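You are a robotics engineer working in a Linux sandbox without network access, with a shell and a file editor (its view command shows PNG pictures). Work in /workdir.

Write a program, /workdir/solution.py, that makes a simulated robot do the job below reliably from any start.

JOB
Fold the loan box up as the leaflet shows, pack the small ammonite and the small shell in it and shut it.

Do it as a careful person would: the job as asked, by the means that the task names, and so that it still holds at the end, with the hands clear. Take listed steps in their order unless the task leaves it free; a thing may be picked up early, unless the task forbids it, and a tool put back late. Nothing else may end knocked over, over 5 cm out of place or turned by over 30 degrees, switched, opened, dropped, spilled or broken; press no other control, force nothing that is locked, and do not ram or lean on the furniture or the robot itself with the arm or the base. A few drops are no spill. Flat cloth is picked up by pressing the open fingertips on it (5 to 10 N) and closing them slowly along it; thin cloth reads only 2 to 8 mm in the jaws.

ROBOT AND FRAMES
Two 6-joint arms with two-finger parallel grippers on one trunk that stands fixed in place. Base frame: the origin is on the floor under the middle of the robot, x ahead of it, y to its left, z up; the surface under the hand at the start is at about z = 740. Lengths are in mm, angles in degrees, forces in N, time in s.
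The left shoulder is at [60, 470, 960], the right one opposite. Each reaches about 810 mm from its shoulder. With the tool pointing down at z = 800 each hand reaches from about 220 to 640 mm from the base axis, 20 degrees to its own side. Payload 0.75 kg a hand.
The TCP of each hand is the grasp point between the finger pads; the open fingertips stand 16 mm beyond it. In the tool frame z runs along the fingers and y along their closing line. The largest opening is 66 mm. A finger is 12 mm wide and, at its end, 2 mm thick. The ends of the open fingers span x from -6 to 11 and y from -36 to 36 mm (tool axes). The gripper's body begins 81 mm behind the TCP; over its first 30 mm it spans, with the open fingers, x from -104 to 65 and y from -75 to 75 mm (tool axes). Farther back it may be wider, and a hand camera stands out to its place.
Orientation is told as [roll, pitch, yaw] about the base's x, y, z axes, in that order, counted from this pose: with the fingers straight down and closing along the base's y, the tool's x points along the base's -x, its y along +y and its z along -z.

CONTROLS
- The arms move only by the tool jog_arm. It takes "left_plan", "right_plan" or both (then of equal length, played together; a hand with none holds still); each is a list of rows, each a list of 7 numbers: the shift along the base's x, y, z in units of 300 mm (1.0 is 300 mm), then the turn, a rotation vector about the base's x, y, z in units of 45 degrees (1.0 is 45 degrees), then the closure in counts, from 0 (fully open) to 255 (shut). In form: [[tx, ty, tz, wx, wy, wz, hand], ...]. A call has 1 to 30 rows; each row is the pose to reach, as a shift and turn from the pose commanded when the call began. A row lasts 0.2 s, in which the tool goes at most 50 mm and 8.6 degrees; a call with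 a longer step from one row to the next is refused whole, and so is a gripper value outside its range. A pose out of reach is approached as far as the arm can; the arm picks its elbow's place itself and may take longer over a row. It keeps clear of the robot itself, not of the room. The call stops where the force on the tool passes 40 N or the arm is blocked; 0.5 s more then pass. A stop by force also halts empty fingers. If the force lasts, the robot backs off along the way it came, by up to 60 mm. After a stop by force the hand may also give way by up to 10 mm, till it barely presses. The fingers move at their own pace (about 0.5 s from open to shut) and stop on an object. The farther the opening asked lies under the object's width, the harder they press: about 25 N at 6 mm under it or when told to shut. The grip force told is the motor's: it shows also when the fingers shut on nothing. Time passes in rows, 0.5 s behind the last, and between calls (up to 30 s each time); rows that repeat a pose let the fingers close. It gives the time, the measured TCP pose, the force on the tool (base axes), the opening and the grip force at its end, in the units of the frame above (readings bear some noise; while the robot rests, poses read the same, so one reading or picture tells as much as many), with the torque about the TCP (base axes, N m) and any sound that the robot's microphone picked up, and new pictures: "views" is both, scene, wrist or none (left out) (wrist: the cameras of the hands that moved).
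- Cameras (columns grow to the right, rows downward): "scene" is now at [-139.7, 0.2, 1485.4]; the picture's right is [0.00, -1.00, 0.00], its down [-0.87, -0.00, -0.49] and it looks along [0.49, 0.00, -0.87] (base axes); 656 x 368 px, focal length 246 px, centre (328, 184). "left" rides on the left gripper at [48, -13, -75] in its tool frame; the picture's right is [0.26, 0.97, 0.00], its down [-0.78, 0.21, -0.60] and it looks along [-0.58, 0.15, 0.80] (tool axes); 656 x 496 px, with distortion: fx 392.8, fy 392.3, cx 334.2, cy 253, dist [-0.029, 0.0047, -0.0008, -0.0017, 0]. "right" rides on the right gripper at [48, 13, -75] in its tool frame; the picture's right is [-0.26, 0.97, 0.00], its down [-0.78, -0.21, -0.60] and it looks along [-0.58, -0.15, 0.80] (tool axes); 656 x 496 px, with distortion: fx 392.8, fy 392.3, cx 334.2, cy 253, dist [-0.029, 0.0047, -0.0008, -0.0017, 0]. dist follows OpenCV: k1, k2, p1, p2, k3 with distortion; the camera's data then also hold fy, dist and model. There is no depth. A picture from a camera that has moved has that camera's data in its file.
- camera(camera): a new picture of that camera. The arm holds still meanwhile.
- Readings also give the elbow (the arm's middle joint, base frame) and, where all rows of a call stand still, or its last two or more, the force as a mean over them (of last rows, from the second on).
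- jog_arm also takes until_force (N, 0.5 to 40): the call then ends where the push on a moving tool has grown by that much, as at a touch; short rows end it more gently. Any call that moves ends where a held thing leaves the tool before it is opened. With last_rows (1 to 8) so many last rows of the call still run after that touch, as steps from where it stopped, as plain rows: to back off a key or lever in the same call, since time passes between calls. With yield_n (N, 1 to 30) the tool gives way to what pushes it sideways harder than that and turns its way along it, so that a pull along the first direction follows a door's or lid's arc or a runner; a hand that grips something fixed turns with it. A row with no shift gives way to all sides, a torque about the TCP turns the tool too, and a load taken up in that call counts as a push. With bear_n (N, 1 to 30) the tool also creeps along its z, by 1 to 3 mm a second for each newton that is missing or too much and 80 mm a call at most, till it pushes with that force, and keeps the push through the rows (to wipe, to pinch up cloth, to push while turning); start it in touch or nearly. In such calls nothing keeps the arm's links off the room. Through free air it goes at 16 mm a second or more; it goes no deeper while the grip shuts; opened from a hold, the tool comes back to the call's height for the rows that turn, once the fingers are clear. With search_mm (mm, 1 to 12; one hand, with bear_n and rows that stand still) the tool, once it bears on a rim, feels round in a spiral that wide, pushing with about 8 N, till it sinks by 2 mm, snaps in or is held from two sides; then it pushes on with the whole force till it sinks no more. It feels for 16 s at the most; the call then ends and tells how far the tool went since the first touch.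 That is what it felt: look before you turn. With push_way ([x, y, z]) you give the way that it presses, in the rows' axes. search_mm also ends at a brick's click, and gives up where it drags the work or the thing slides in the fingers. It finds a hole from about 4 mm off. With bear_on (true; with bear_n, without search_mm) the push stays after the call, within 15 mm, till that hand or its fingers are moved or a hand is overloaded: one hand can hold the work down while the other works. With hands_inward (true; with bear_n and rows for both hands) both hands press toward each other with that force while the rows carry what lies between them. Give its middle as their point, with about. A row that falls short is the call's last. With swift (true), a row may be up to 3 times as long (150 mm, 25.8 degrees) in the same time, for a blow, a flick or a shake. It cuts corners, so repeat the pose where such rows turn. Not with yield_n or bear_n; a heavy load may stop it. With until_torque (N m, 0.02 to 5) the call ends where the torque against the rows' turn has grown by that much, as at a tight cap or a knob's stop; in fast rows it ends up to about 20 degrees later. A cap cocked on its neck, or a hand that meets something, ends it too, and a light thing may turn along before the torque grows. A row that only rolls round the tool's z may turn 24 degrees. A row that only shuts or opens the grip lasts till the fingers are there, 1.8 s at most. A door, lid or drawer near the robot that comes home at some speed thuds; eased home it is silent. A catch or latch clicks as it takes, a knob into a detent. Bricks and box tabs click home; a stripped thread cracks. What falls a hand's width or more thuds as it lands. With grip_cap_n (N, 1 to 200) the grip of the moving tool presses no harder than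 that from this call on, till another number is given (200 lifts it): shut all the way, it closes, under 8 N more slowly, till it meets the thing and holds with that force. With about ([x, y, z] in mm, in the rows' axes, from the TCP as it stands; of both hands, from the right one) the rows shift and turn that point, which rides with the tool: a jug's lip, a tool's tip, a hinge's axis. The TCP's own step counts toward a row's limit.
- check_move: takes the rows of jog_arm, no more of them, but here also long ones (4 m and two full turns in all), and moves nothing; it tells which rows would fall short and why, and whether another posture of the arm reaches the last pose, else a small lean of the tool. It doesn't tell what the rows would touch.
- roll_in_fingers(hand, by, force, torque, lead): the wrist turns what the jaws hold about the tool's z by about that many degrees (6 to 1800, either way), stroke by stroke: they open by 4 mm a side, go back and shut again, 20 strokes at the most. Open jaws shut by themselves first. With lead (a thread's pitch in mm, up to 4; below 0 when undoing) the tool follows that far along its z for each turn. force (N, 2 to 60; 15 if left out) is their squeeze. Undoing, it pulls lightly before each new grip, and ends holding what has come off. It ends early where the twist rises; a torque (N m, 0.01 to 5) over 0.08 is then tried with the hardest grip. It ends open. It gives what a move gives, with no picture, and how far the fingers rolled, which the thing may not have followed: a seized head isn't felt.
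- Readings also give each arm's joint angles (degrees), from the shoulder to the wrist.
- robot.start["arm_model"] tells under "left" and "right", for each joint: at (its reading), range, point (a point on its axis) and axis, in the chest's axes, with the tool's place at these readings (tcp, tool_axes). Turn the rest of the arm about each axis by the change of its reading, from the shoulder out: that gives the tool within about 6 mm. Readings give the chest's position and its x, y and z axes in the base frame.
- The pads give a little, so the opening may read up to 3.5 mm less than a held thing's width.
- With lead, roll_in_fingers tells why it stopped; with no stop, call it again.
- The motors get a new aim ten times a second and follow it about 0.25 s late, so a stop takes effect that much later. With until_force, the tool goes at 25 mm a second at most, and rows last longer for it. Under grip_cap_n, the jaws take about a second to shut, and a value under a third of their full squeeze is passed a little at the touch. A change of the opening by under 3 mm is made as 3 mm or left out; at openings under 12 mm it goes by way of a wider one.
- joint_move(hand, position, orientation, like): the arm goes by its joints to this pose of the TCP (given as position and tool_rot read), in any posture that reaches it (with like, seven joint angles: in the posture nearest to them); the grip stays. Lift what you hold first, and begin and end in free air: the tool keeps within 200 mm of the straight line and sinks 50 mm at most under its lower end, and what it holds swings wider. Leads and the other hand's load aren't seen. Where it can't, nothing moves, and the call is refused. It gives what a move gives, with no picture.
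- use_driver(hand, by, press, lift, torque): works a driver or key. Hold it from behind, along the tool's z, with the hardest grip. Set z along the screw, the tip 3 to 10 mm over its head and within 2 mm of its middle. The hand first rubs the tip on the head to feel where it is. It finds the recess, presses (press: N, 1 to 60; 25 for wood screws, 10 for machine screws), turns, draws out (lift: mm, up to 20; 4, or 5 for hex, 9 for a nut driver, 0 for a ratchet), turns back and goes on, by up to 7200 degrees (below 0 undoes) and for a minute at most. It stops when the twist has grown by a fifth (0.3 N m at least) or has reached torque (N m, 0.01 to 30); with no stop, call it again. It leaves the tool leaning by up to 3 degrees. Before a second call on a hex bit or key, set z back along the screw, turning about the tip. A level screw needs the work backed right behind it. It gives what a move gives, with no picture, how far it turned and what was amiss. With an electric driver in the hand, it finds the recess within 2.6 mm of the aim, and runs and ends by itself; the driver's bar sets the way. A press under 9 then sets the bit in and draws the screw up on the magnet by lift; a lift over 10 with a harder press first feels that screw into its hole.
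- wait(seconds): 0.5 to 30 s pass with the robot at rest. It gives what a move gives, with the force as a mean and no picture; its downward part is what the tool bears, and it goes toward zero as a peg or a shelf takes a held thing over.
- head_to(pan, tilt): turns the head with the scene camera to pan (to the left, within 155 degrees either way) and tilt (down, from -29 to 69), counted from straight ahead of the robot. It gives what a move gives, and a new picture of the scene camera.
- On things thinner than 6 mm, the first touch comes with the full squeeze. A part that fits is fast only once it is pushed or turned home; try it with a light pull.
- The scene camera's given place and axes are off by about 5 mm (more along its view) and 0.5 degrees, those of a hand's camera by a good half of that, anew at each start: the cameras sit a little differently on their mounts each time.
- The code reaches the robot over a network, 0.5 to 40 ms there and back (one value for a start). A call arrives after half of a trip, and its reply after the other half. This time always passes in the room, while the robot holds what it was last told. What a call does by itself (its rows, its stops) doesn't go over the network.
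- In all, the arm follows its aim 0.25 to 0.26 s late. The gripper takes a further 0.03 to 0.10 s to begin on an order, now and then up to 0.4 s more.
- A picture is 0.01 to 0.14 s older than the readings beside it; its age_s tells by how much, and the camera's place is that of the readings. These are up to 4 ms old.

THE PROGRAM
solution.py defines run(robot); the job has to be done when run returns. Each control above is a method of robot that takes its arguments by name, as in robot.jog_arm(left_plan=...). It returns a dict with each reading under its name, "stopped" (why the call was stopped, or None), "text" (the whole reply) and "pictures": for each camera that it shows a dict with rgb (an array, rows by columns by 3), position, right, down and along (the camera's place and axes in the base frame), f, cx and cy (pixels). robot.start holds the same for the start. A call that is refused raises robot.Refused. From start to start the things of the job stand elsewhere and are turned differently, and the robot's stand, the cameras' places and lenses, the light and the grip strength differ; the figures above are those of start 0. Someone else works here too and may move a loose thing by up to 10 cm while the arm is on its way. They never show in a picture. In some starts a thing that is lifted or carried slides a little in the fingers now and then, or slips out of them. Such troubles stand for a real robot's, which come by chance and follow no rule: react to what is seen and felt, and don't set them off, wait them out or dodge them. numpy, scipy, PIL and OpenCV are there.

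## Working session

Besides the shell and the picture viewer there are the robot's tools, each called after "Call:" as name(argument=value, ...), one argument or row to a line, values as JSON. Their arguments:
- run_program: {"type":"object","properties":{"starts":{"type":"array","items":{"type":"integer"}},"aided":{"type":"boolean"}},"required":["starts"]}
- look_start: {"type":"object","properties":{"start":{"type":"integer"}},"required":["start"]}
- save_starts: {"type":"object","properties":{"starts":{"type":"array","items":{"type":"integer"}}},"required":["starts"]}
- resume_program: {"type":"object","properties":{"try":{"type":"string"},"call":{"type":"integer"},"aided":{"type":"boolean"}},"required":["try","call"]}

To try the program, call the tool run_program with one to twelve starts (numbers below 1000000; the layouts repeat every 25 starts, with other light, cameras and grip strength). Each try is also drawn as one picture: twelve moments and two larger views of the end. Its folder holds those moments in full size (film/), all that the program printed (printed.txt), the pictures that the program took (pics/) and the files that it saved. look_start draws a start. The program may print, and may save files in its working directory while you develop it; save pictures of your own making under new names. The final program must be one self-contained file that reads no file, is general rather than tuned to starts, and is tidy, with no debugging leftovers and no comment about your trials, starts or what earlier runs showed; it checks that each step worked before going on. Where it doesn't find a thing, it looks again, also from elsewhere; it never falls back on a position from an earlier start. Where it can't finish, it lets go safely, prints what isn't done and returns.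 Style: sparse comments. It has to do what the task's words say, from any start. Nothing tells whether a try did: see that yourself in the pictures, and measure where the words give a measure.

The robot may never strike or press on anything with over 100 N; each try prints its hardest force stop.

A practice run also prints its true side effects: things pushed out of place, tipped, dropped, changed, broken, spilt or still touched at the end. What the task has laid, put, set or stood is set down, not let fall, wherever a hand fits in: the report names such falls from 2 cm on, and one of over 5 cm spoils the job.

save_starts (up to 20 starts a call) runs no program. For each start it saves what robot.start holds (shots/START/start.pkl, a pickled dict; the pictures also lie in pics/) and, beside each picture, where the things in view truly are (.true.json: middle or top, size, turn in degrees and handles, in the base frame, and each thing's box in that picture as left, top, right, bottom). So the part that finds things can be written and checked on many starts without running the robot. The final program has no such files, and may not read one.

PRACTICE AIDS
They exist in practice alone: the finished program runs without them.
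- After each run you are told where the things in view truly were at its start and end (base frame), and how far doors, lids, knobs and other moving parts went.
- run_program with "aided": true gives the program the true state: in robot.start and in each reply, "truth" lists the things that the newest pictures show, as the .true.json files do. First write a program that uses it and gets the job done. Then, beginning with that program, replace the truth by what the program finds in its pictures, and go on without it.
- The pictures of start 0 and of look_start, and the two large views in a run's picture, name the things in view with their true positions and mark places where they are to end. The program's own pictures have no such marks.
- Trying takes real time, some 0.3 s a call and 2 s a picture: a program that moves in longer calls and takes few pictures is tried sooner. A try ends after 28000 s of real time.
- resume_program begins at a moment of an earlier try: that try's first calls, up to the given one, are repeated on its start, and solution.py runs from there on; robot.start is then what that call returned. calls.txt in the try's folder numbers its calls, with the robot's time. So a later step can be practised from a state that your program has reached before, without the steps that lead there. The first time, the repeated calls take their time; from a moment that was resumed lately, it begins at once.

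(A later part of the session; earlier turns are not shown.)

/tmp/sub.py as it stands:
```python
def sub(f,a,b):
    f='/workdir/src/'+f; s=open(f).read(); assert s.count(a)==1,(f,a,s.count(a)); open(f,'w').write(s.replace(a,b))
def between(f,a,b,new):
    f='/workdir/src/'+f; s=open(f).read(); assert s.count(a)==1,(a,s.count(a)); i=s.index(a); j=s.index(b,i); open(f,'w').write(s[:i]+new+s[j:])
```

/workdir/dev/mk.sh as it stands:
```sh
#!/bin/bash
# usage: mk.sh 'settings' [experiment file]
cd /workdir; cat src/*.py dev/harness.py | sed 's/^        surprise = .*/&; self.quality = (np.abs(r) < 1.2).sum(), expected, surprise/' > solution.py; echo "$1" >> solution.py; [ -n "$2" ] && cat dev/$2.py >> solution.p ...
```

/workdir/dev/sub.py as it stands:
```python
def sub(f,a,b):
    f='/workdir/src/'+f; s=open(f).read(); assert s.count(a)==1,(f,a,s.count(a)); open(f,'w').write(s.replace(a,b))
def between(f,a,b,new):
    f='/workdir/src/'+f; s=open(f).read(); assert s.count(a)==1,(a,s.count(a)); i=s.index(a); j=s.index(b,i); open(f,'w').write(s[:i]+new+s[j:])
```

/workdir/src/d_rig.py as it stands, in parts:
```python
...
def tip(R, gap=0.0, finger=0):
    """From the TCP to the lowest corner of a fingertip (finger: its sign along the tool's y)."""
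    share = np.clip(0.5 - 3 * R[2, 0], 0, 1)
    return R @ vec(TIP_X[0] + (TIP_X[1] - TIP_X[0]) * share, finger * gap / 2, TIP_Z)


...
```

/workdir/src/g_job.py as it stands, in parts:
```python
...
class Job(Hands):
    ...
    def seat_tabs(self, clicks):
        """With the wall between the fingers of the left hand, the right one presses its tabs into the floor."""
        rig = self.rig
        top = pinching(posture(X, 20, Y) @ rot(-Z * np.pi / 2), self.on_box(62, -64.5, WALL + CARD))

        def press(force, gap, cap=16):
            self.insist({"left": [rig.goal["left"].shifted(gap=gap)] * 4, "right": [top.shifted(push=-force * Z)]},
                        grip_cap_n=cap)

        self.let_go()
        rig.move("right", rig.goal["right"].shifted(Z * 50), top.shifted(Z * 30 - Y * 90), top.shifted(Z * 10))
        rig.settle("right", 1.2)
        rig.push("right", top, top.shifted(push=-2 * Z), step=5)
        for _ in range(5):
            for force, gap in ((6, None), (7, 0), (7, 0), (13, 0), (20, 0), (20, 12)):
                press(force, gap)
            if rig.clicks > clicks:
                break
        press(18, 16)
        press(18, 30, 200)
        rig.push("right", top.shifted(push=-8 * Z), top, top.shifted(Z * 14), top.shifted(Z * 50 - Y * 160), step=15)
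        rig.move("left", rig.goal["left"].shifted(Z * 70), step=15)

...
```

```bash
cd /workdir; cat dev/harness.py; grep "== s" runs/071_start3/log.txt; ls runs/071_start3; grep -n "seat_tabs" runs/071_start3/log.txt | head -3; awk '/== s6/,/== s7/' runs/071_start3/log.txt | sed 's/  */ /g' | cut -c1-250 | tail -60
```

```text
# ======== development harness
import pickle, time, traceback
np.set_printoptions(precision=1,suppress=True,linewidth=200)
TN={'front':'front wall','top':'wall top','inner':'inner wall','back':'back wall','flap':'lid flap','far wing':'left lid wing','near wing':'right lid wing'}
TN={n:'loan box '+TN.get(n,n.replace('near','right').replace('far','left')) for n in HINGES}
SHORT={n:(''.join(w[0] for w in n.split()).upper() if ' ' in n else n) for n in HINGES}
LOG=[]; BRIEF=[]
def note(*a): LOG.append(' '.join(map(str,a))); open('log.txt','a').write(LOG[-1]+'\n')
def brief(*a): note(*a); BRIEF.append(LOG[-1])
class Spy:
    def __init__(s,robot): s.r=robot; s.start=robot.start; s.Refused=robot.Refused; s.n=0; s.truth={}; s.old={}; s.see(robot.start); s.t=0; s.pics=0
    def see(s,r):
        for t in r.get('truth') or []: s.truth[t['name']]=t
    def __getattr__(s,name):
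        def f(**kw):
            r=getattr(s.r,name)(**kw); s.n+=1; s.see(r); s.t=r.get('time',s.t); s.pics+=bool(r.get('pictures'))
            odd=[l for l in r['text'].split('\n') if l and l!='taken' and not l.startswith(('left_','right_','time','chest','head','left joints','right joints','stops so far'))]
            if odd: brief(f'   [{s.n}]',' | '.join(odd)[:150])
            if name!='camera':
                fr=[x.name for x in traceback.extract_stack() if x.name not in ('play','send','move','push','f','run','grip','settle','checked','<lambda>')][-2:]
                extra=''
                for h in HANDS:
                    if h+'_plan' in kw and not TRACE.isdisjoint(fr):
                        p=JOB.rig.pose(h); p=Pose(*JOB.world.tool(h,inverse(h,*read_pose(r,h)))); o,B=JOB.world.box(); g=JOB.rig.goal[h]
                        extra+=f" {h[0]} tip{(p.p+p.R@vec(3.5,0,TIP_Z)-o)@B} e{(p.p-g.p)@B} F{vec(*r[h+'_contact_force'])@B} g{r[h+'_finger_gap']}/{g.gap:.0f} G{r[h+'_gripper_force']:.0f}"
                n=s.news()
                if FINE and all(TN[k] in s.truth for k in ('front','top','inner')):
                    a=[s.truth[TN[k]]['now'] for k in ('front','top','inner')]; c=rad(np.cumsum(a)); L=vec(49.1,6.7,50.4)
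                    if sum(a)>235: n+=f" <{a[0]:.1f} {a[1]:.1f} {a[2]:.1f} tab {-L@np.cos(c):.1f},{L@np.sin(c):.1f} G{r.get('left_gripper_force')}>"
                if n or extra: note(f'  {s.n}',fr[-1],n,extra)
            return r
        return f
    def now(s):
        d={SHORT[n]:round(s.truth[TN[n]]['now']) for n in HINGES if TN[n] in s.truth}
        t=s.truth.get('loan box')
        if t: d['box']=(int(t['centre'][0]),int(t['centre'][1]),int(t['yaw'])); d['tilt']=t['tilt']
        for k in ('ammonite','shell'):
            if 'small '+k in s.truth: d[k]=tuple(map(int,s.truth['small '+k]['centre']))
        return d
    def news(s):
        now=s.now(); ch={k:v for k,v in now.items() if np.abs(np.subtract(v,s.old.get(k,0))).max()>1.5}; s.old.update(ch)
        return ' '.join(f'{k}={v}'.replace(' ','') for k,v in ch.items())
def freeze(o):
    if type(o).__name__ in ('World','Servo','Pose','Rig','Job'): return ('@',type(o).__name__,{k:freeze(v) for k,v in o.__dict__.items() if k!='robot'})
    if isinstance(o,dict): return {k:freeze(v) for k,v in o.items()}
    if isinstance(o,(list,tuple)): return type(o)(map(freeze,o))
    return o
def thaw(o):
    if isinstance(o,tuple) and len(o)==3 and isinstance(o[0],str) and o[0]=='@':
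        c=globals()[o[1]]; n=c.__new__(c); n.__dict__.update({k:thaw(v) for k,v in o[2].items()}); return n
    if isinstance(o,dict): return {k:thaw(v) for k,v in o.items()}
    if isinstance(o,(list,tuple)): return type(o)(map(thaw,o))
    return o
_update=World.update; _view=View.__init__
def _v(s,name,reply,readings,grey=0.0):
    _view(s,name,reply,readings,grey); s.raw=(name,{'pictures':{name:reply['pictures'][name]}},{k:v for k,v in readings.items() if k.endswith(('position','tool_rot'))},grey)
View.__init__=_v
def _u(w,view,reach=0):
    before=freeze(w); before=pickle.loads(pickle.dumps(before)); w.quality=(0,0,0); ok=_update(w,view,reach); spy=JOB.rig.robot; t=spy.now(); text=''
    bad=not ok
    if ok and 'box' in t:
        text=f"box{w.x[PLANAR][:2]-t['box'][:2]} {deg(wrap(w.x[PLANAR][2]-rad(t['box'][2]))):.1f}"
    for n in HINGES:
        if ok and (abs(w.angle(n)-t.get(SHORT[n],w.angle(n)))>3 or w.doubt(n)>3 or before[2]['P'][FOLD[n],FOLD[n]]>rad(3)**2): text+=f" {SHORT[n]}={w.angle(n):.0f}~{w.doubt(n):.0f}({t.get(SHORT[n])})"
    note(f' see{spy.n}',view.name[0],reach,'ok' if ok else 'NO',*np.round(w.quality).astype(int),text)
    if KEEP or bad: pickle.dump((view.raw,before,reach,t),open(f'view{spy.n}_{reach}.pkl','wb'))
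    return ok
World.update=_u
_play=Rig.play
def checked(s,paths,*a,**k):
    for h,path in paths.items():
        o=s.goal[OTHER[h]]; qs=[s.world.joints(h,p.p,p.R) for p in path]; qs=np.array([q+jacobian(h,q)[:3].T@p.push/1000/STIFFNESS for q,p in zip(qs,path)])
        apart=min(hands_apart(p,o) for p in path[::2]) if len(paths)==1 else 99; plat=min(PLATFORM.distance(hand_points(p)) for p in path[::2])
        over=deg(np.maximum(JOINT_LOW-JOINT_PLAY-qs,qs-JOINT_HIGH-JOINT_PLAY).max(0))
        pts=np.vstack([edge_points([PANELS[n].bounds],8)@R.T+t for n,(R,t) in s.world.frames().items()]); card=min(Blocks(BODY,p.p,p.R).distance(pts) for p in path[::2]+path[-1:])
        if apart<0 or plat<2 or over.max()>0 or (card<CARDMIN and len(paths)==1): brief(f'  !{s.robot.n+1}',[x.name for x in traceback.extract_stack()][-4:-1],h,f'apart {apart:.0f} platform {plat:.0f} card {card:.0f}',*[f'q{i+1}+{v:.1f}' for i,v in enumerate(over) if v>0])
    return _play(s,paths,*a,**k)
Rig.play=checked
def save(name,i): pickle.dump((freeze(JOB),i,JOB.rig.robot.n,JOB.rig.robot.truth),open(f'{name}.pkl','wb')); brief('==',name,'call',JOB.rig.robot.n,f't={JOB.rig.robot.t:.0f}',*[f'{k}={v}'.replace(' ','') for k,v in JOB.rig.robot.now().items() if v and len(BRIEF)>=0 and SHOW])
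def run(robot):
    global JOB
    spy=Spy(robot); first=0
    if FROM:
        import glob
        options=[pickle.load(open(f,'rb')) for f in glob.glob('/workdir/runs/'+FROM+'.pkl')]
        state,first,spy.n,spy.truth=min(options,key=lambda o: np.abs(np.subtract(o[0][2]['rig'][2]['reply']['left_position'],robot.start['left_position'])).sum()+abs(o[0][2]['rig'][2]['reply']['time']-robot.start['time']))
        spy.see(robot.start); JOB=thaw(state); JOB.rig.robot=spy; JOB.rig.world=JOB.world; spy.news(); JOB.rig.__dict__.setdefault('greys',{c:[0.0] for c in SLOT}); JOB.world.__dict__.setdefault('margins',np.full((1,1),500.))
        if abs(JOB.rig.reply['time']-robot.start['time'])>3:
            JOB.rig.reply=robot.start; JOB.holder=None
            for h,sv in JOB.rig.servo.items(): sv.q=inverse(h,*read_pose(robot.start,h)); sv.way*=0; sv.reset(sv.likely_aim(robot.start)); JOB.rig.goal[h]=JOB.rig.pose(h)
    else: JOB=Job(spy)
    try:
        if 'experiment' in globals(): experiment(JOB)
        else:
            for i,(name,step) in enumerate(JOB.steps()):
                if first<=i<=UNTIL: step(); save(f's{i+1}',i+1)
            if UNTIL>20: JOB.park(*HANDS)
    except Exception as e:
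        brief('FAILED',traceback.format_exc()[-500:] if not isinstance(e,Trouble) else repr(e)); 
        try: save('end',first)
        except Exception: pass
    print('\n'.join(BRIEF[-TAIL:]))
CARDMIN=2; FINE=False; FROM=None; UNTIL=99; TRACE=set(); KEEP=False; SHOW=False; TAIL=12
== s1 call 34 t=91
== s2 call 48 t=113
== s3 call 98 t=239
== s4 call 151 t=351
== s5 call 236 t=566
== s6 call 257 t=610
== s7 call 303 t=706
== s8 call 397 t=930
== s9 call 450 t=1057
== s10 call 506 t=1178
calls.txt
film
film.png
log.txt
pics
printed.txt
s1.pkl
s10.pkl
s2.pkl
s3.pkl
s4.pkl
s5.pkl
s6.pkl
s7.pkl
s8.pkl
s9.pkl
solution.py
view17_130.pkl
view17_30.pkl
view17_50.pkl
view17_60.pkl
166:  282 seat_tabs  <90.5 60.0 119.5 tab 6.3,2.0 G14.8>  r tip[ 62.1 -63.8  63.2] e[0.  0.7 1.1] F[ 1.   5.8 -0.4] g0.0/0 G26
167:  283 seat_tabs  <90.5 60.0 119.4 tab 6.3,2.0 G15.2>  r tip[ 61.6 -65.8  61.4] e[-0.4 -1.2 -0.7] F[-0.5 -0.8  0.4] g0.0/0 G26
168:  284 seat_tabs  <90.5 60.0 119.4 tab 6.3,2.0 G15.3>  r tip[ 61.8 -63.4  60.7] e[-0.2  1.1 -1.4] F[0.2 2.8 0.8] g0.0/0 G26
== s6 call 257 t=610
 258 travel l tip[ -44.4 -144.4 98.5] e[ 0.5 1. -3.3] F[0.1 1. 0.8] g43.0/44 G0
 259 bend_rim l tip[ -45.8 -112.7 40.8] e[-0.8 -1.1 0.3] F[ 1.9 -1.9 0.1] g43.0/44 G0
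 260 bend_rim l tip[ -46. -111.8 41. ] e[-1. -0.2 0.5] F[ 2.8 -3.9 2.8] g1.8/0 G33
 261 bend_rim front=0 top=30 inner=81 l tip[ -46. -122. 7.] e[-1.1 0.7 1.2] F[ 2.3 -5.6 11.5] g1.8/0 G33
 262 bend_rim top=26 inner=86 
 263 bend_rim front=27 top=19 inner=50 l tip[ -46. -116.9 31.3] e[-1. 0.1 0.5] F[-3.1 4.2 -0.9] g1.8/0 G33
 264 bend_rim front=20 inner=48 l tip[ -45.2 -115.7 31.8] e[-0.2 1.2 1.1] F[-1.4 1.3 -0.9] g29.9/30 G0
 265 bend_rim l tip[ -43.9 -110. 108.1] e[ 1.1 -0.9 2.7] F[-1. 0. -0.8] g29.9/30 G0
 see267 l 30 ok 278 312 0 box[-11.9 0.2] 0.1 front=21~1(20) top=10~5(18) inner=56~4(48) FBE=90~3(86)
 269 roll_rim FFE=97 
 270 roll_rim front=90 NFE=90 FFE=91 
 271 insist NFE=94 FFE=93 l tip[-47.8 -53.5 57.5] e[-2.7 -0. 3.3] F[-0.1 -2.9 -0.3] g49.0/50 G1 r tip[ 0.6 49.6 4.2] e[-0.6 2.5 -0.7] F[ 0.5 1.8 22.7] g12.1/12 G0
 272 insist inner=53 NFE=92 l tip[-48. -51.1 52. ] e[-3. -0.1 2.6] F[ 1.6 -4.8 2.5] g49.0/49 G1 r tip[ 0.6 49.6 4.2] e[-0.6 2.5 -0.7] F[ 1.6 0.9 23. ] g12.1/12 G0
 273 insist front=88 top=26 inner=68 NFE=89 FFE=90 l tip[-45.9 -52.7 43.7] e[-0.9 -1.9 -0.1] F[ 1.5 -4.1 1.7] g48.8/49 G0 r tip[ 0.6 49.6 4.2] e[-0.6 2.5 -0.7] F[ 0.2 0.2 24.3] g12.1/12 G0
 274 insist front=90 inner=78 NFE=91 FFE=92 l tip[-46.3 -53.1 39.7] e[-1.3 -1.5 1.6] F[ 2.1 -1.9 4.2] g49.0/48 G1 r tip[ 0.6 49.6 4.2] e[-0.6 2.5 -0.7] F[ 1.2 0.1 22.6] g12.1/12 G0
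 275 insist inner=88 NFE=93 FS=82 l tip[-46.2 -53.6 35. ] e[-1.2 -0.7 3.6] F[ 3.6 -3. 6.7] g45.9/44 G0 r tip[ 0.5 49.6 4.1] e[-0.7 2.5 -0.8] F[-0.1 0.2 21. ] g12.1/12 G0
 276 insist top=28 inner=96 NFE=91 l tip[-46.3 -53.8 32.3] e[-1.1 1.5 7.7] F[ 3.3 -0.9 9.6] g38.5/39 G0 r tip[ 0.5 49.6 4.1] e[-0.7 2.5 -0.8] F[-0.1 -0.3 22.8] g12.1/12 G0
 277 insist top=31 inner=105 NFE=89 FS=84 FFE=89 l tip[-46.6 -56. 28.6] e[-1.4 3.1 10.2] F[ 2.4 -0.4 11. ] g31.1/31 G4 r tip[ 0.5 49.6 4.1] e[-0.7 2.5 -0.8] F[-0.5 -0.3 22.3] g12.1/12 G0
 278 insist top=36 inner=112 NS=85 <89.2 36.1 111.8 tab 30.6,12.2 G12.6> l tip[-46.5 -59.3 26.9] e[-1.3 4.5 13.6] F[ 2.4 0.5 15.3] g23.4/22 G13 r tip[ 0.5 49.7 4.1] e[-0.7 2.5 -0.8] F[ 0.9 -0.3 21.1] g12.1/12 G0
 279 insist top=45 inner=115 NS=87 NFE=91 FS=87 FFE=91 <90.5 44.8 114.7 tab 22.4,6.5 G9.3> l tip[-46.9 -60.8 22.8] e[-1.7 4.7 14.9] F[ 4.5 -6.3 14.9] g18.5/0 G9 r tip[ 0.4 49.7 4.1] e[-0.8 2.6 -0.8] F[ 0.5 1.7 22.8] g12.1/12 G0
 280 insist top=59 inner=120 <90.5 59.3 120.1 tab 6.3,2.1 G14.8> l tip[-47.5 -66.2 15.8] e[-2.4 -0.5 7.8] F[ 1.9 -5.1 9.4] g8.5/0 G15 r tip[ 0.5 49.7 4.1] e[-0.7 2.6 -0.8] F[ 1.8 1.3 23.9] g12.1/12 G0
 281 let_go <90.5 59.8 119.7 tab 6.2,2.0 G15.4> r tip[-0.1 47.5 33.2] e[-1.3 0.6 -1.8] F[-1.6 -1.6 -2.9] g12.1/12 G0
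 282 seat_tabs <90.5 60.0 119.5 tab 6.3,2.0 G14.8> r tip[ 62.1 -63.8 63.2] e[0. 0.7 1.1] F[ 1. 5.8 -0.4] g0.0/0 G26
 283 seat_tabs <90.5 60.0 119.4 tab 6.3,2.0 G15.2> r tip[ 61.6 -65.8 61.4] e[-0.4 -1.2 -0.7] F[-0.5 -0.8 0.4] g0.0/0 G26
 284 seat_tabs <90.5 60.0 119.4 tab 6.3,2.0 G15.3> r tip[ 61.8 -63.4 60.7] e[-0.2 1.1 -1.4] F[0.2 2.8 0.8] g0.0/0 G26
 285 seat_tabs <90.5 60.0 119.4 tab 6.3,2.0 G14.9> r tip[ 60.8 -64.5 62.7] e[-1.2 0. 0.6] F[1.5 5.6 0.4] g0.0/0 G26
 286 seat_tabs <90.5 60.1 119.4 tab 6.3,2.0 G14.7> r tip[ 60.1 -65.8 62.5] e[-1.8 -1.3 0.4] F[-2.5 -4.9 -0.4] g0.0/0 G26
 287 seat_tabs <90.5 60.1 119.3 tab 6.4,2.0 G15.2> r tip[ 60.3 -65.7 53.2] e[-1.7 -1.2 1.1] F[-0.2 0.1 4.2] g0.0/0 G26
 288 insist top=61 <90.5 60.6 118.9 tab 6.3,1.9 G15.6> l tip[-47.6 -65.8 15.7] e[-2.5 -0.1 7.8] F[ 1.1 -4.2 10.9] g8.5/0 G16 r tip[ 60.1 -65.6 53. ] e[-1.8 -1. 0.9] F[-1.2 2.3 8.8] g0.0/0 G26
 289 insist <90.5 60.8 118.7 tab 6.3,1.9 G14.9> l tip[-47.7 -65.8 15.7] e[-2.6 -0.1 7.8] F[ 1.9 -2.4 12.2] g8.5/0 G15 r tip[ 60.1 -65.6 52.9] e[-1.8 -1. 0.8] F[-1.9 -0.8 9.6] g0.0/0 G26
 290 insist <90.5 60.8 118.7 tab 6.3,1.9 G15.3> l tip[-47.7 -65.7 15.7] e[-2.6 0. 7.8] F[ 1.5 -1.7 11.8] g8.5/0 G15 r tip[ 60.1 -65.6 52.9] e[-1.8 -1. 0.8] F[-1.3 -1. 9.2] g0.0/0 G26
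 291 insist inner=118 <90.5 61.1 118.4 tab 6.3,1.9 G15.2> l tip[-47.7 -65.7 15.6] e[-2.6 0. 7.7] F[ 0.6 -2.4 10.8] g8.5/0 G15 r tip[ 59.9 -65.5 52.9] e[-2. -0.9 0.8] F[-1.5 -0.6 16.6] g0.0/0 G26
 292 insist top=65 inner=115 <90.5 64.8 114.9 tab 6.3,1.5 G15.4> l tip[-47.7 -65.6 15.2] e[-2.6 0.1 7.2] F[ 0.7 -2.5 8.9] g8.5/0 G15 r tip[ 59.9 -65.3 52.9] e[-2.2 -0.7 0.9] F[-0.9 2.8 23.9] g0.0/0 G26
 [293] heard: click, click
 293 insist top=85 inner=94 NS=89 FS=89 box=(390,1,-179) <90.3 84.7 94.5 tab 7.4,-0.7 G0.0> l tip[-46.9 -66.4 15.7] e[-1.9 -0.7 7.7] F[-1. 0.3 -0.5] g11.7/12 G0 r tip[ 60.2 -64. 50.5] e[-1.9 0.5 -1.6] F[-0.8 2.8 22.8] g0.0/0 G26
 294 insist <90.1 85.5 94.5 tab 6.7,-0.8 G0.1> l tip[-47.3 -66.3 15.8] e[-2.3 -0.6 7.8] F[-0.9 0.7 -0.2] g15.7/16 G0 r tip[ 60.2 -64.3 50.4] e[-1.9 0.2 -1.7] F[-1.3 -1.6 23.5] g0.0/0 G26
 295 insist <90.0 86.2 94.3 tab 6.2,-0.9 G0.0> l tip[-46.9 -66.7 16.3] e[-1.9 -1. 8.3] F[ 2.5 -2.3 0.5] g29.7/30 G0 r tip[ 60.2 -64.4 50.3] e[-1.9 0.1 -1.8] F[-1.5 -1.8 22.8] g0.0/0 G26
 296 seat_tabs <89.4 85.0 94.1 tab 7.5,-0.6 G0.0> r tip[ 63.7 93.8 100.6] e[-1.4 -1.6 -1.5] F[-1. -3.9 -0.5] g0.0/0 G26
 297 seat_tabs <89.4 85.0 94.1 tab 7.5,-0.6 G0.1> l tip[-44.1 -64.3 77.6] e[ 0.8 1.4 -0.5] F[-1.1 0.3 -1. ] g29.7/30 G0
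 298 travel <89.4 85.0 94.1 tab 7.5,-0.6 G0.1> 
 see299 l 30 ok 276 298 1 box[-12.3 1. ] 0.9 front=85~10(89) top=90~1(85) inner=90~1(94) FBE=91~3(86)
 300 travel <89.4 85.0 94.1 tab 7.5,-0.6 G0.1> 
 see301 l 30 ok 174 204 1 box[-12.9 1. ] 0.9 front=84~9(89) top=90~1(85) inner=90~1(94) NBE=90~1(87) FBE=91~3(86)
 302 travel <89.4 85.0 94.1 tab 7.5,-0.6 G0.2> 
 see303 l 30 ok 287 312 0 box[-13. 1.4] 1.0 front=88~1(89) top=90~1(85) inner=90~1(94) NBE=90~3(87) FBE=91~2(86)
== s7 call 303 t=706
```

```bash
cd /workdir; grep "== s[69]" runs/071_*/log.txt; for s in 28 67 69 70 71; do echo "--- $s"; awk '/== s6/,/== s7/' runs/071_start$s/log.txt | sed 's/  */ /g' | grep "<\|click" | sed 's/ l tip.* g\([0-9.]*\/[0-9]*\) G[0-9]* r tip.*F\(\[[^]]*\]\).*/ \1 \2/' | grep -v travel | tail -n +9 | cut -c1-120; awk '/== s7/,/== s10/' runs/071_start$s/log.txt | grep -o "<[^t]*tab" | uniq | awk 'NR%6==1' | tr '\n' ' '; echo; done
```

```text
runs/071_start28/log.txt:== s6 call 277 t=652
runs/071_start28/log.txt:== s9 call 475 t=1102
runs/071_start3/log.txt:== s6 call 257 t=610
runs/071_start3/log.txt:== s9 call 450 t=1057
runs/071_start67/log.txt:== s6 call 267 t=586
runs/071_start67/log.txt:== s9 call 451 t=991
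runs/071_start69/log.txt:== s6 call 257 t=580
runs/071_start69/log.txt:== s9 call 490 t=1095
runs/071_start70/log.txt:== s6 call 251 t=589
runs/071_start70/log.txt:== s9 call 449 t=1038
runs/071_start71/log.txt:== s6 call 248 t=549
runs/071_start71/log.txt:== s9 call 423 t=942
--- 28
 307 insist <90.5 60.7 118.8 tab 6.3,1.9 G16.2> 8.4/0 [ 0.5 -1.5 12.9]
 308 insist <90.5 60.9 118.6 tab 6.3,1.9 G15.9> 8.4/0 [ 0.9 1.1 19.5]
 309 insist top=62 inner=118 <90.4 62.1 117.5 tab 6.3,1.8 G16.2> 8.4/0 [-0.1 0.4 29.5]
 310 insist top=73 inner=100 <89.3 72.6 100.4 tab 12.5,1.2 G11.5> 13.7/12 [-1. 0.9 24.9]
 311 insist top=70 inner=104 <90.3 70.3 103.5 tab 11.8,1.2 G6.4> 13.2/12 [ 1.4 2. 11.3]
 312 insist inner=110 <90.0 70.5 109.5 tab 6.3,0.9 G15.6> 8.6/0 [ 1.5 1.8 13.4]
 313 insist <90.0 70.6 109.5 tab 6.2,0.9 G15.2> 8.4/0 [ 0.8 0.5 13.7]
 314 insist <89.9 70.8 109.3 tab 6.2,0.9 G15.9> 8.4/0 [-1.6 -1.4 18.4]
 315 insist top=72 inner=108 <90.0 71.6 108.5 tab 6.3,0.8 G15.3> 8.4/0 [-0.9 -1.2 26. ]
 [316] heard: click, click
 316 insist top=83 inner=97 <90.3 82.8 96.6 tab 7.2,-0.5 G0.2> 11.5/12 [-2.1 -1.5 23. ]
 317 insist <90.4 82.8 96.5 tab 7.3,-0.5 G0.1> 15.5/16 [-0.9 -0.6 21.6]
 318 insist <90.4 82.8 96.5 tab 7.3,-0.5 G0.0> 29.4/30 [-0.7 -0.9 21.8]
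 319 seat_tabs <89.5 82.5 96.6 tab 7.4,-0.4 G0.0> r tip[61.1 95.1 98.3] e[-0.1 -0.5 -3.8] F[-1.2 -3. -0.7] g0.0/0 G25
 320 seat_tabs <89.5 82.5 96.6 tab 7.4,-0.4 G0.1> l tip[-44.5 -67.2 77.5] e[ 0.4 -1.6 -0.5] F[-1.1 -0.1 -1.7] g29.4/30 G
<89.5 82.5 96.6 tab <89.9 82.4 96.7 tab 
--- 67
 298 insist <90.5 60.5 118.9 tab 6.4,1.9 G15.3> 8.5/0 [ 1.8 3.4 11.1]
 299 insist top=61 <90.5 60.8 118.7 tab 6.3,1.9 G15.4> 8.5/0 [-0. 1.1 17.1]
 300 insist inner=118 <90.4 62.0 117.6 tab 6.3,1.8 G15.5> 8.5/0 [-2. -2.7 25.3]
 301 insist top=72 inner=99 <90.1 72.4 99.1 tab 13.8,1.3 G8.8> 14.3/12 [ 0.4 2.2 22.8]
 302 insist top=70 inner=104 <90.4 69.9 104.2 tab 11.5,1.2 G4.3> 12.7/12 [ 1.6 -0.1 9.7]
 303 insist inner=111 <90.0 69.3 110.8 tab 6.2,1.1 G19.8> 8.5/0 [ 0.6 -0.9 9.5]
 304 insist <90.0 69.3 110.8 tab 6.2,1.1 G20.2> 8.5/0 [-0.3 -1. 10.8]
 305 insist <90.0 69.3 110.7 tab 6.3,1.1 G19.7> 8.5/0 [-0.4 -2.7 16.9]
 306 insist box=(379,-4,179) <90.0 69.6 110.5 tab 6.2,1.0 G19.8> 8.5/0 [-0.9 -1.8 25.1]
 307 insist inner=108 <89.8 70.0 108.3 tab 7.8,1.0 G0.1> 12.3/12 [-1.6 -0.7 23.5]
 308 insist <89.8 69.7 108.5 tab 7.9,1.1 G0.0> 12.3/12 [ 1.7 -0.1 9.2]
 309 insist top=73 <90.0 72.7 107.5 tab 6.2,0.7 G15.6> 8.5/0 [1.2 1.4 8.5]
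 310 insist <90.0 72.7 107.5 tab 6.2,0.7 G15.3> 8.5/0 [0.9 1.5 9.7]
 311 insist <90.0 72.7 107.5 tab 6.2,0.7 G15.4> 8.5/0 [ 1.3 2. 15.7]
 312 insist <90.0 73.2 107.0 tab 6.2,0.6 G15.7> 8.5/0 [-0.8 0.2 23.9]
 [313] heard: click, click
 313 insist top=83 inner=96 <89.9 82.6 96.5 tab 7.4,-0.4 G0.0> 11.4/12 [-0.4 -0.3 22.5]
 314 insist <90.3 82.6 96.5 tab 7.4,-0.5 G0.1> 15.5/16 [-1.3 2.3 20.5]
 315 insist <90.4 82.6 96.5 tab 7.4,-0.5 G0.1> 29.5/30 [-0.5 0.7 20.6]
 316 seat_tabs <89.5 82.5 96.5 tab 7.5,-0.4 G0.1> r tip[ 60.2 97.3 103.2] e[-0.9 1.9 1.1] F[-0.5 -1.9 -1.1] g0.0/0 G3
 317 seat_tabs <89.5 82.5 96.5 tab 7.5,-0.4 G0.0> l tip[-44.2 -66. 78.2] e[ 0.7 -0.3 0.1] F[ 0.1 -0.1 -1.7] g29.5/30 G0
<89.5 82.5 96.5 tab <90.5 82.4 96.7 tab 
--- 69
 289 seat_tabs <90.5 60.1 119.4 tab 6.3,2.0 G15.8> r tip[ 61.8 -64.8 53.8] e[-0.2 -0.2 1.8] F[ 0.3 -0.7 5.3] g0.0/0 G10
 290 insist <90.5 60.2 119.2 tab 6.4,2.0 G16.1> 8.5/0 [0.5 0.2 8.5]
 291 insist <90.5 60.3 119.1 tab 6.4,2.0 G15.4> 8.5/0 [-0.7 1.5 10.2]
 292 insist <90.5 60.4 119.1 tab 6.3,2.0 G15.8> 8.5/0 [-1.1 -1.7 10.9]
 293 insist top=61 <90.5 60.7 118.8 tab 6.3,1.9 G15.3> 8.5/0 [-1. 1.9 16.1]
 294 insist inner=118 <90.5 61.3 118.2 tab 6.3,1.9 G15.9> 8.5/0 [-2.4 -2.9 26.2]
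 295 insist top=71 inner=101 <90.0 71.4 101.3 tab 12.8,1.2 G8.1> 13.8/12 [-3.2 -3.5 23.4]
 296 insist <90.0 71.4 101.3 tab 12.8,1.2 G7.7> 13.8/12 [-0.5 -3.4 11.4]
 297 insist inner=110 box=(380,-3,179) <90.0 70.4 109.7 tab 6.2,0.9 G15.8> 8.5/0 [ 1.4 -1.6 13.1]
 298 insist <90.0 70.5 109.6 tab 6.2,0.9 G15.4> 8.5/0 [-0.2 -1.3 13.5]
 299 insist <90.0 70.5 109.6 tab 6.2,0.9 G15.3> 8.5/0 [ 1. 2.8 17.6]
 300 insist <90.0 71.1 109.0 tab 6.3,0.9 G15.2> 8.5/0 [-1.2 -0.7 23. ]
 [301] heard: click, click
 301 insist top=83 inner=96 <89.9 83.0 96.1 tab 7.4,-0.5 G0.2> 11.5/12 [-1.7 -0.2 22.7]
 302 insist <90.5 83.1 96.1 tab 7.4,-0.6 G0.1> 15.5/16 [-0.9 2.4 21.2]
 303 insist <90.5 83.1 96.1 tab 7.4,-0.6 G0.0> 30.5/30 [-0.6 3.7 21.6]
 304 seat_tabs <89.5 82.9 96.2 tab 7.4,-0.4 G0.0> r tip[ 58.5 95.6 100.3] e[-2.3 0. -1.8] F[-1. -3.6 -0.5] g0.0/0 G10
 305 seat_tabs <89.5 82.9 96.2 tab 7.4,-0.4 G0.0> l tip[-43.9 -66.1 77. ] e[ 1.1 -0.4 -1. ] F[-0.6 -0.2 -1.1] g30.5/30 G
<89.5 82.9 96.2 tab <90.5 82.8 96.3 tab <89.4 82.7 96.4 tab 
--- 70
 281 insist <90.5 60.5 119.0 tab 6.3,1.9 G20.3> 8.4/0 [-0.5 -1.7 11.8]
 282 insist top=61 <90.5 60.7 118.8 tab 6.3,1.9 G20.2> 8.4/0 [ 0.2 -0.2 17.8]
 283 insist inner=118 <90.5 61.2 118.3 tab 6.3,1.9 G20.2> 8.4/0 [ 0.1 -1.3 24.1]
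 284 insist top=70 inner=104 box=(381,1,179) <90.5 70.0 103.8 tab 11.7,1.2 G4.4> 12.9/12 [ 0.3 -2.3 25. ]
 285 insist <90.4 70.0 103.9 tab 11.7,1.2 G3.8> 12.9/12 [ 1. 1.1 11. ]
 286 insist top=73 inner=107 <90.1 73.2 107.0 tab 6.2,0.6 G17.2> 8.4/0 [ 0.3 -2.6 12.3]
 287 insist <90.1 73.2 107.0 tab 6.2,0.6 G17.4> 8.4/0 [ 0.6 -2.4 11.7]
 288 insist <90.2 73.4 106.9 tab 6.2,0.6 G16.8> 8.4/0 [-1.1 -2.7 18.2]
 289 insist <90.3 74.1 106.2 tab 6.2,0.5 G17.2> 8.4/0 [-0.4 0.7 21.9]
 [290] heard: click, click
 290 insist top=83 inner=96 <90.5 83.0 96.3 tab 7.3,-0.5 G0.2> 12.5/12 [ 0.4 0.9 21.8]
 291 insist <90.5 83.1 96.3 tab 7.2,-0.6 G0.0> 15.6/16 [ 0.7 2.4 22.1]
 292 insist <90.5 83.3 96.3 tab 7.0,-0.6 G0.1> 29.6/30 [ 0.9 1.5 21.4]
 293 seat_tabs box=(380,-1,178) <89.5 82.7 96.4 tab 7.4,-0.4 G0.2> r tip[58.3 96.5 99.6] e[-0. 1.1 -2.5] F[-1.1 -2.2 -0.
 294 seat_tabs <89.5 82.7 96.4 tab 7.4,-0.4 G0.1> l tip[-43.8 -66.9 74.9] e[ 1.1 -1. -3.1] F[-0.4 -0.8 -1.4] g29.6/30 G0
<89.5 82.7 96.4 tab <90.5 82.6 96.5 tab 
--- 71
 280 insist <90.5 60.3 119.1 tab 6.4,2.0 G15.4> 8.4/0 [0.9 2. 7.4]
 281 insist <90.5 60.6 118.9 tab 6.3,1.9 G16.1> 8.4/0 [-0. -0.8 8.3]
 282 insist <90.5 60.6 118.9 tab 6.3,1.9 G16.1> 8.4/0 [-1. 0.3 7.5]
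 283 insist <90.5 60.8 118.7 tab 6.3,1.9 G15.1> 8.4/0 [ 2.3 1.4 15.6]
 284 insist <90.5 61.4 118.2 tab 6.3,1.9 G16.0> 8.4/0 [-1.4 -2.4 23.5]
 [285] heard: click, click
 285 insist top=82 inner=97 <90.5 82.2 96.8 tab 7.5,-0.4 G0.0> 11.7/12 [-0.2 1.3 21.7]
 286 insist <90.3 82.3 96.8 tab 7.4,-0.4 G0.0> 15.6/16 [ 0.5 -0.8 22.5]
 287 insist <90.3 82.4 96.8 tab 7.3,-0.4 G0.1> 29.7/30 [ 0.4 0.3 21.8]
 288 seat_tabs box=(377,-1,-180) <89.5 82.2 96.9 tab 7.4,-0.3 G0.1> r tip[ 63.5 94.7 102.8] e[ 0.4 -0.8 0.7] F[-1.1 -2.6
 289 seat_tabs <89.5 82.2 96.9 tab 7.4,-0.3 G0.1> l tip[-44.7 -66. 77.1] e[ 0.2 -0.2 -0.9] F[-1.3 -1.1 -1.4] g29.7/30 G0
<89.5 82.2 96.9 tab <90.5 82.1 97.0 tab 
```

```bash
cd /workdir; python3 - <<'E'
exec(open('/workdir/dev/sub.py').read())
sub('g_job.py','''        press(18, 16)
''','''        for gap in (0, 12, 0, 12, 0, 12, 16):
            press(20, gap)
''')
E
dev/mk.sh "$(cat dev/T); FROM='071_start*/s6'" e65
```

```text
(no output)
```

Call:
resume_program(
  try="071_start71",
  call=248,
  aided=true,
)

```text
start 71: the program ran to its end; ended at 660 s after 63 calls; force stops 0; side effects: none; picture: runs/075_start71/film.png
truly, at the start (base frame, mm): loan box middle [311.0, -139.0, 741.0], turned -170.0 degrees; small ammonite middle [502.0, 131.0, 751.0], turned 180.0 degrees; loan box inside top [312.0, -141.0, 743.0], turned -170.0 degrees; small shell middle [288.0, 142.0, 751.0], turned 12.0 degrees; loan box back wall middle [328.0, -231.0, 741.0], turned to -0.0 degrees (shut 90.0, open 0.0); loan box left side middle [416.0, -121.0, 741.0], turned to -0.0 degrees (shut 90.0, open 0.0); loan box front wall middle [295.0, -47.0, 741.0], turned to -0.0 degrees (shut 90.0, open 0.0); loan box right side middle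 [207.0, -157.0, 741.0], turned to -0.0 degrees (shut 90.0, open 0.0); loan box left back ear middle [432.0, -212.0, 741.0], turned to 0.0 degrees (shut 90.0, open 0.0); loan box wall top middle [290.0, -19.0, 741.0], turned to -0.0 degrees (shut 90.0, open 0.0); loan box right back ear middle [223.0, -249.0, 741.0], turned to 0.0 degrees (shut 90.0, open 0.0); loan box left front ear middle [399.0, -27.0, 741.0], turned to -0.0 degrees (shut 90.0, open 0.0); loan box inner wall middle [286.0, 8.0, 741.0], turned to 0.0 degrees (shut 90.0, open 0.0); loan box lid middle [343.0, -318.0, 741.0], turned to -0.0 degrees (shut 90.0, open 0.0); loan box left lid wing middle [437.0, -305.0, 741.0], turned to 0.0 degrees (shut 90.0, open 0.0); loan box right lid wing middle [250.0, -338.0, 741.0], turned to 0.0 degrees (shut 90.0, open 0.0)
truly, at the end (base frame, mm): loan box middle [378.0, 0.0, 741.0], turned -180.0 degrees; small ammonite middle [408.0, 273.0, 751.0], turned 180.0 degrees; loan box inside top [378.0, -2.0, 743.0], turned -180.0 degrees; small shell middle [315.0, 270.0, 751.0], turned 11.0 degrees; loan box right back ear middle [324.0, -67.0, 766.0], turned to 86.9 degrees (shut 90.0, open 0.0); loan box right side middle [296.0, 0.0, 766.0], turned to 89.1 degrees (shut 90.0, open 0.0); loan box back wall middle [378.0, -94.0, 741.0], turned to 0.0 degrees (shut 90.0, open 0.0); loan box right lid wing middle [283.0, -186.0, 742.0], turned to 0.1 degrees (shut 90.0, open 0.0); loan box left back ear middle [433.0, -68.0, 766.0], turned to 85.9 degrees (shut 90.0, open 0.0); loan box lid middle [379.0, -182.0, 742.0], turned to 0.0 degrees (shut 90.0, open 0.0); loan box wall top middle [378.0, 66.0, 791.0], turned to 85.6 degrees (shut 90.0, open 0.0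); loan box inner wall middle [378.0, 62.0, 767.0], turned to 93.5 degrees (shut 90.0, open 0.0); loan box front wall middle [378.0, 69.0, 766.0], turned to 89.4 degrees (shut 90.0, open 0.0); loan box left side middle [460.0, 0.0, 766.0], turned to 89.1 degrees (shut 90.0, open 0.0); loan box lid flap middle [379.0, -266.0, 742.0], turned to 0.0 degrees (shut 90.0, open 0.0); loan box left lid wing middle [474.0, -185.0, 742.0], turned to 0.1 degrees (shut 90.0, open 0.0)
truly, parts that move: loan box back wall turns from 90 (shut) to 0 (open) degrees: -0 at the start, -3.1 to 0.4 on the way, 0 at the end; loan box left side turns from 90 (shut) to 0 (open) degrees: -0 at the start, -0 to 135.7 on the way, 89.1 at the end; loan box front wall turns from 90 (shut) to 0 (open) degrees: -0 at the start, -0.9 to 90.7 on the way, 89.4 at the end; loan box right side turns from 90 (shut) to 0 (open) degrees: -0 at the start, -0 to 142.2 on the way, 89.1 at the end; loan box left back ear turns from 90 (shut) to 0 (open) degrees: 0 at the start, -2.5 to 147.4 on the way, 85.9 at the end; loan box wall top turns from 90 (shut) to 0 (open) degrees: -0 at the start, -0.1 to 87 on the way, 85.6 at the end; loan box right back ear turns from 90 (shut) to 0 (open) degrees: 0 at the start, -16.7 to 149.1 on the way, 86.9 at the end; loan box left front ear turns from 90 (shut) to 0 (open) degrees: -0 at the start, -2.6 to 147.2 on the way, 89.6 at the end
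== s7 call 311 t=660
```

```bash
cd /workdir; cat > dev/f3.sh <<'E'
sed 's/  */ /g' /workdir/runs/$1/log.txt | grep "<\|click\|\[[0-9]*\] " | sed 's/ l tip.* g\([0-9.]*\/[0-9]*\) G[0-9]* r tip\(\[[^]]*\]\).*F\(\[[^]]*\]\).*/ \1 \2 \3/' | grep -v "travel\|seat_tabs <90.5 [56]" | cut -c1-140
E
chmod +x dev/f3.sh; dev/f3.sh 075_start71
```

```text
 280 insist top=52 inner=122 NS=87 FS=87 <90.5 52.2 122.3 tab 10.2,3.0 G13.8> 10.6/0 [ 2. 51.7 4.1] [ 1.9 2. 22.9]
 281 let_go top=59 box=(377,0,180) <90.5 58.6 120.6 tab 6.4,2.1 G13.1> r tip[-1.9 49.7 34.8] e[-1.9 1.1 -0.2] F[-2. -1.3 -1.6] g12.1/12 G0
 282 seat_tabs inner=120 <90.5 59.7 119.7 tab 6.3,2.0 G16.0> r tip[ 66.7 -66. 62.4] e[ 4.7 -1.4 0.3] F[1.7 4.4 0.8] g0.0/0 G11
 286 insist <90.5 60.2 119.3 tab 6.3,2.0 G15.6> 8.4/0 [ 61.1 -63.5 53.1] [1.7 2.5 9.4]
 287 insist top=61 <90.5 60.6 118.9 tab 6.3,1.9 G16.2> 8.4/0 [ 61. -63.9 53. ] [ 1.6 0.4 12.6]
 288 insist <90.5 60.6 118.9 tab 6.3,1.9 G16.1> 8.4/0 [ 61. -63.8 53.1] [ 2.6 3.1 11.9]
 289 insist <90.5 60.7 118.8 tab 6.3,1.9 G16.3> 8.4/0 [ 61. -63.9 53. ] [-0.2 -0.7 17.6]
 290 insist inner=118 <90.5 61.2 118.3 tab 6.3,1.9 G15.8> 8.4/0 [ 60.7 -64.6 52.6] [-0.4 -1. 25.7]
 291 insist top=75 inner=96 box=(378,0,-180) <89.0 74.9 96.1 tab 14.3,1.3 G15.7> 13.9/12 [ 61. -64.3 51.4] [ 1.1 -0.2 27.1]
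 292 insist top=72 inner=102 <89.8 71.5 101.5 tab 12.5,1.2 G8.0> 12.8/12 [ 60.7 -63.6 51.9] [3.4 3.1 9.5]
 293 insist inner=110 <90.0 70.6 109.5 tab 6.2,0.9 G15.9> 8.6/0 [ 60.6 -63.9 52. ] [-0.3 0.2 12.3]
 294 insist <90.0 70.6 109.5 tab 6.2,0.9 G15.1> 8.6/0 [ 60.6 -64. 52.1] [ 0.3 -0.6 11.7]
 295 insist <90.0 70.6 109.5 tab 6.2,0.9 G16.1> 8.6/0 [ 60.6 -63.7 51.9] [ 0.2 1.6 17. ]
 296 insist <89.9 71.0 109.1 tab 6.2,0.9 G15.4> 8.6/0 [ 60.7 -64. 51.8] [-0.8 -2. 26.5]
 [297] heard: click, click
 297 insist top=82 inner=97 NS=89 FS=89 <89.9 81.7 97.4 tab 7.4,-0.3 G0.1> 11.4/12 [ 60.8 -63.2 50.7] [ 0.5 -1.4 24.5]
 298 insist box=(378,0,180) <90.1 82.9 97.6 tab 6.2,-0.5 G20.1> 8.6/0 [ 60.9 -62.7 50.6] [ 1.9 1.8 22.9]
 299 insist top=84 <90.5 83.6 96.6 tab 6.5,-0.6 G0.1> 11.4/12 [ 60.9 -62.4 50.3] [ 1.8 4.2 23.2]
 300 insist <90.4 84.4 96.1 tab 6.2,-0.7 G19.9> 8.6/0 [ 60.8 -62.5 50.2] [ 1.5 2.7 23.1]
 301 insist top=86 inner=95 <90.5 85.6 94.9 tab 6.2,-0.8 G0.2> 11.7/12 [ 60.9 -62.3 50.1] [ 0.7 3.6 22.8]
 302 insist box=(378,0,-180) <90.5 85.9 94.7 tab 6.1,-0.9 G20.6> 8.6/0 [ 60.9 -62.4 50. ] [ 0.4 2.5 22.3]
 303 insist <90.5 86.1 94.4 tab 6.2,-0.9 G0.0> 11.4/12 [ 60.9 -62.4 50. ] [ 1.2 2.4 22.8]
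 304 insist <90.5 86.3 94.2 tab 6.2,-0.9 G0.1> 15.4/16 [ 60.9 -62.4 50. ] [ 0.6 2.6 23. ]
 305 insist <90.3 87.0 93.5 tab 6.2,-1.0 G0.1> 30.6/30 [ 60.7 -62.6 49.8] [ 1. -0.7 23.3]
 306 seat_tabs <89.4 85.6 93.5 tab 7.5,-0.7 G0.1> r tip[ 62.2 94.9 100.9] e[-0.8 -0.6 -1.2] F[-1.4 -2.9 -1.2] g0.0/0 G11
 307 seat_tabs <89.4 85.6 93.5 tab 7.5,-0.7 G0.0> l tip[-47.4 -66.3 78.8] e[-2.4 -0.6 0.8] F[-0.2 0.1 -2.1] g30.6/30 G0
```

```bash
cd /workdir; python3 - <<'E'
exec(open('/workdir/dev/sub.py').read())
sub('g_job.py','''        for gap in (0, 12, 0, 12, 0, 12, 16):
            press(20, gap)
''','''        for gap in (0, 12, 0, 12, 0, 12, 16):
            press(25, gap)
''')
E
dev/mk.sh "$(cat dev/T); FROM='071_start*/s6'" e65
```

```text
(no output)
```

Call:
resume_program(
  try="071_start71",
  call=248,
  aided=true,
)

```text
start 71: the program ran to its end; ended at 661 s after 63 calls; force stops 0; side effects: none; picture: runs/076_start71/film.png
truly, at the start (base frame, mm): loan box middle [311.0, -139.0, 741.0], turned -170.0 degrees; small ammonite middle [502.0, 131.0, 751.0], turned 180.0 degrees; loan box inside top [312.0, -141.0, 743.0], turned -170.0 degrees; small shell middle [288.0, 142.0, 751.0], turned 12.0 degrees; loan box back wall middle [328.0, -231.0, 741.0], turned to -0.0 degrees (shut 90.0, open 0.0); loan box left side middle [416.0, -121.0, 741.0], turned to -0.0 degrees (shut 90.0, open 0.0); loan box front wall middle [295.0, -47.0, 741.0], turned to -0.0 degrees (shut 90.0, open 0.0); loan box right side middle [207.0, -157.0, 741.0], turned to -0.0 degrees (shut 90.0, open 0.0); loan box left back ear middle [432.0, -212.0, 741.0], turned to 0.0 degrees (shut 90.0, open 0.0); loan box wall top middle [290.0, -19.0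, 741.0], turned to -0.0 degrees (shut 90.0, open 0.0); loan box right back ear middle [223.0, -249.0, 741.0], turned to 0.0 degrees (shut 90.0, open 0.0); loan box left front ear middle [399.0, -27.0, 741.0], turned to -0.0 degrees (shut 90.0, open 0.0); loan box inner wall middle [286.0, 8.0, 741.0], turned to 0.0 degrees (shut 90.0, open 0.0); loan box lid middle [343.0, -318.0, 741.0], turned to -0.0 degrees (shut 90.0, open 0.0); loan box left lid wing middle [437.0, -305.0, 741.0], turned to 0.0 degrees (shut 90.0, open 0.0); loan box right lid wing middle [250.0, -338.0, 741.0], turned to 0.0 degrees (shut 90.0, open 0.0)
truly, at the end (base frame, mm): loan box middle [378.0, 0.0, 742.0], turned -180.0 degrees; small ammonite middle [408.0, 273.0, 751.0], turned 180.0 degrees; loan box inside top [378.0, -2.0, 743.0], turned -180.0 degrees; small shell middle [315.0, 270.0, 751.0], turned 11.0 degrees; loan box right back ear middle [323.0, -68.0, 766.0], turned to 86.9 degrees (shut 90.0, open 0.0); loan box right side middle [296.0, -1.0, 766.0], turned to 89.2 degrees (shut 90.0, open 0.0); loan box back wall middle [378.0, -94.0, 742.0], turned to -0.1 degrees (shut 90.0, open 0.0); loan box right lid wing middle [283.0, -186.0, 742.0], turned to 0.1 degrees (shut 90.0, open 0.0); loan box left back ear middle [432.0, -68.0, 766.0], turned to 85.9 degrees (shut 90.0, open 0.0); loan box lid middle [378.0, -183.0, 742.0], turned to 0.0 degrees (shut 90.0, open 0.0); loan box wall top middle [377.0, 66.0, 791.0], turned to 88.6 degrees (shut 90.0, open 0.0); loan box inner wall middle [377.0, 62.0, 766.0], turned to 90.5 degrees (shut 90.0, open 0.0); loan box left front ear middle [430.0, 66.0, 766.0], turned to 89.6 degrees (shut 90.0, open 0.0); loan box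 front wall middle [377.0, 69.0, 766.0], turned to 89.4 degrees (shut 90.0, open 0.0); loan box left side middle [459.0, 0.0, 766.0], turned to 89.2 degrees (shut 90.0, open 0.0); loan box lid flap middle [378.0, -267.0, 742.0], turned to 0.0 degrees (shut 90.0, open 0.0)
truly, parts that move: loan box back wall turns from 90 (shut) to 0 (open) degrees: -0 at the start, -0.4 to 0.1 on the way, -0.1 at the end; loan box left side turns from 90 (shut) to 0 (open) degrees: -0 at the start, -0 to 89.2 on the way, 89.2 at the end; loan box front wall turns from 90 (shut) to 0 (open) degrees: -0 at the start, -0 to 90.8 on the way, 89.4 at the end; loan box right side turns from 90 (shut) to 0 (open) degrees: -0 at the start, -0 to 89.2 on the way, 89.2 at the end; loan box left back ear turns from 90 (shut) to 0 (open) degrees: 0 at the start, 0 to 86 on the way, 85.9 at the end; loan box wall top turns from 90 (shut) to 0 (open) degrees: -0 at the start, -0 to 90.1 on the way, 88.6 at the end; loan box right back ear turns from 90 (shut) to 0 (open) degrees: 0 at the start, 0 to 86.9 on the way, 86.9 at the end; loan box left front ear turns from 90 (shut) to 0 (open) degrees: -0 at the start, -0 to 95.3 on the way, 89.6 at the end
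== s7 call 311 t=661
```

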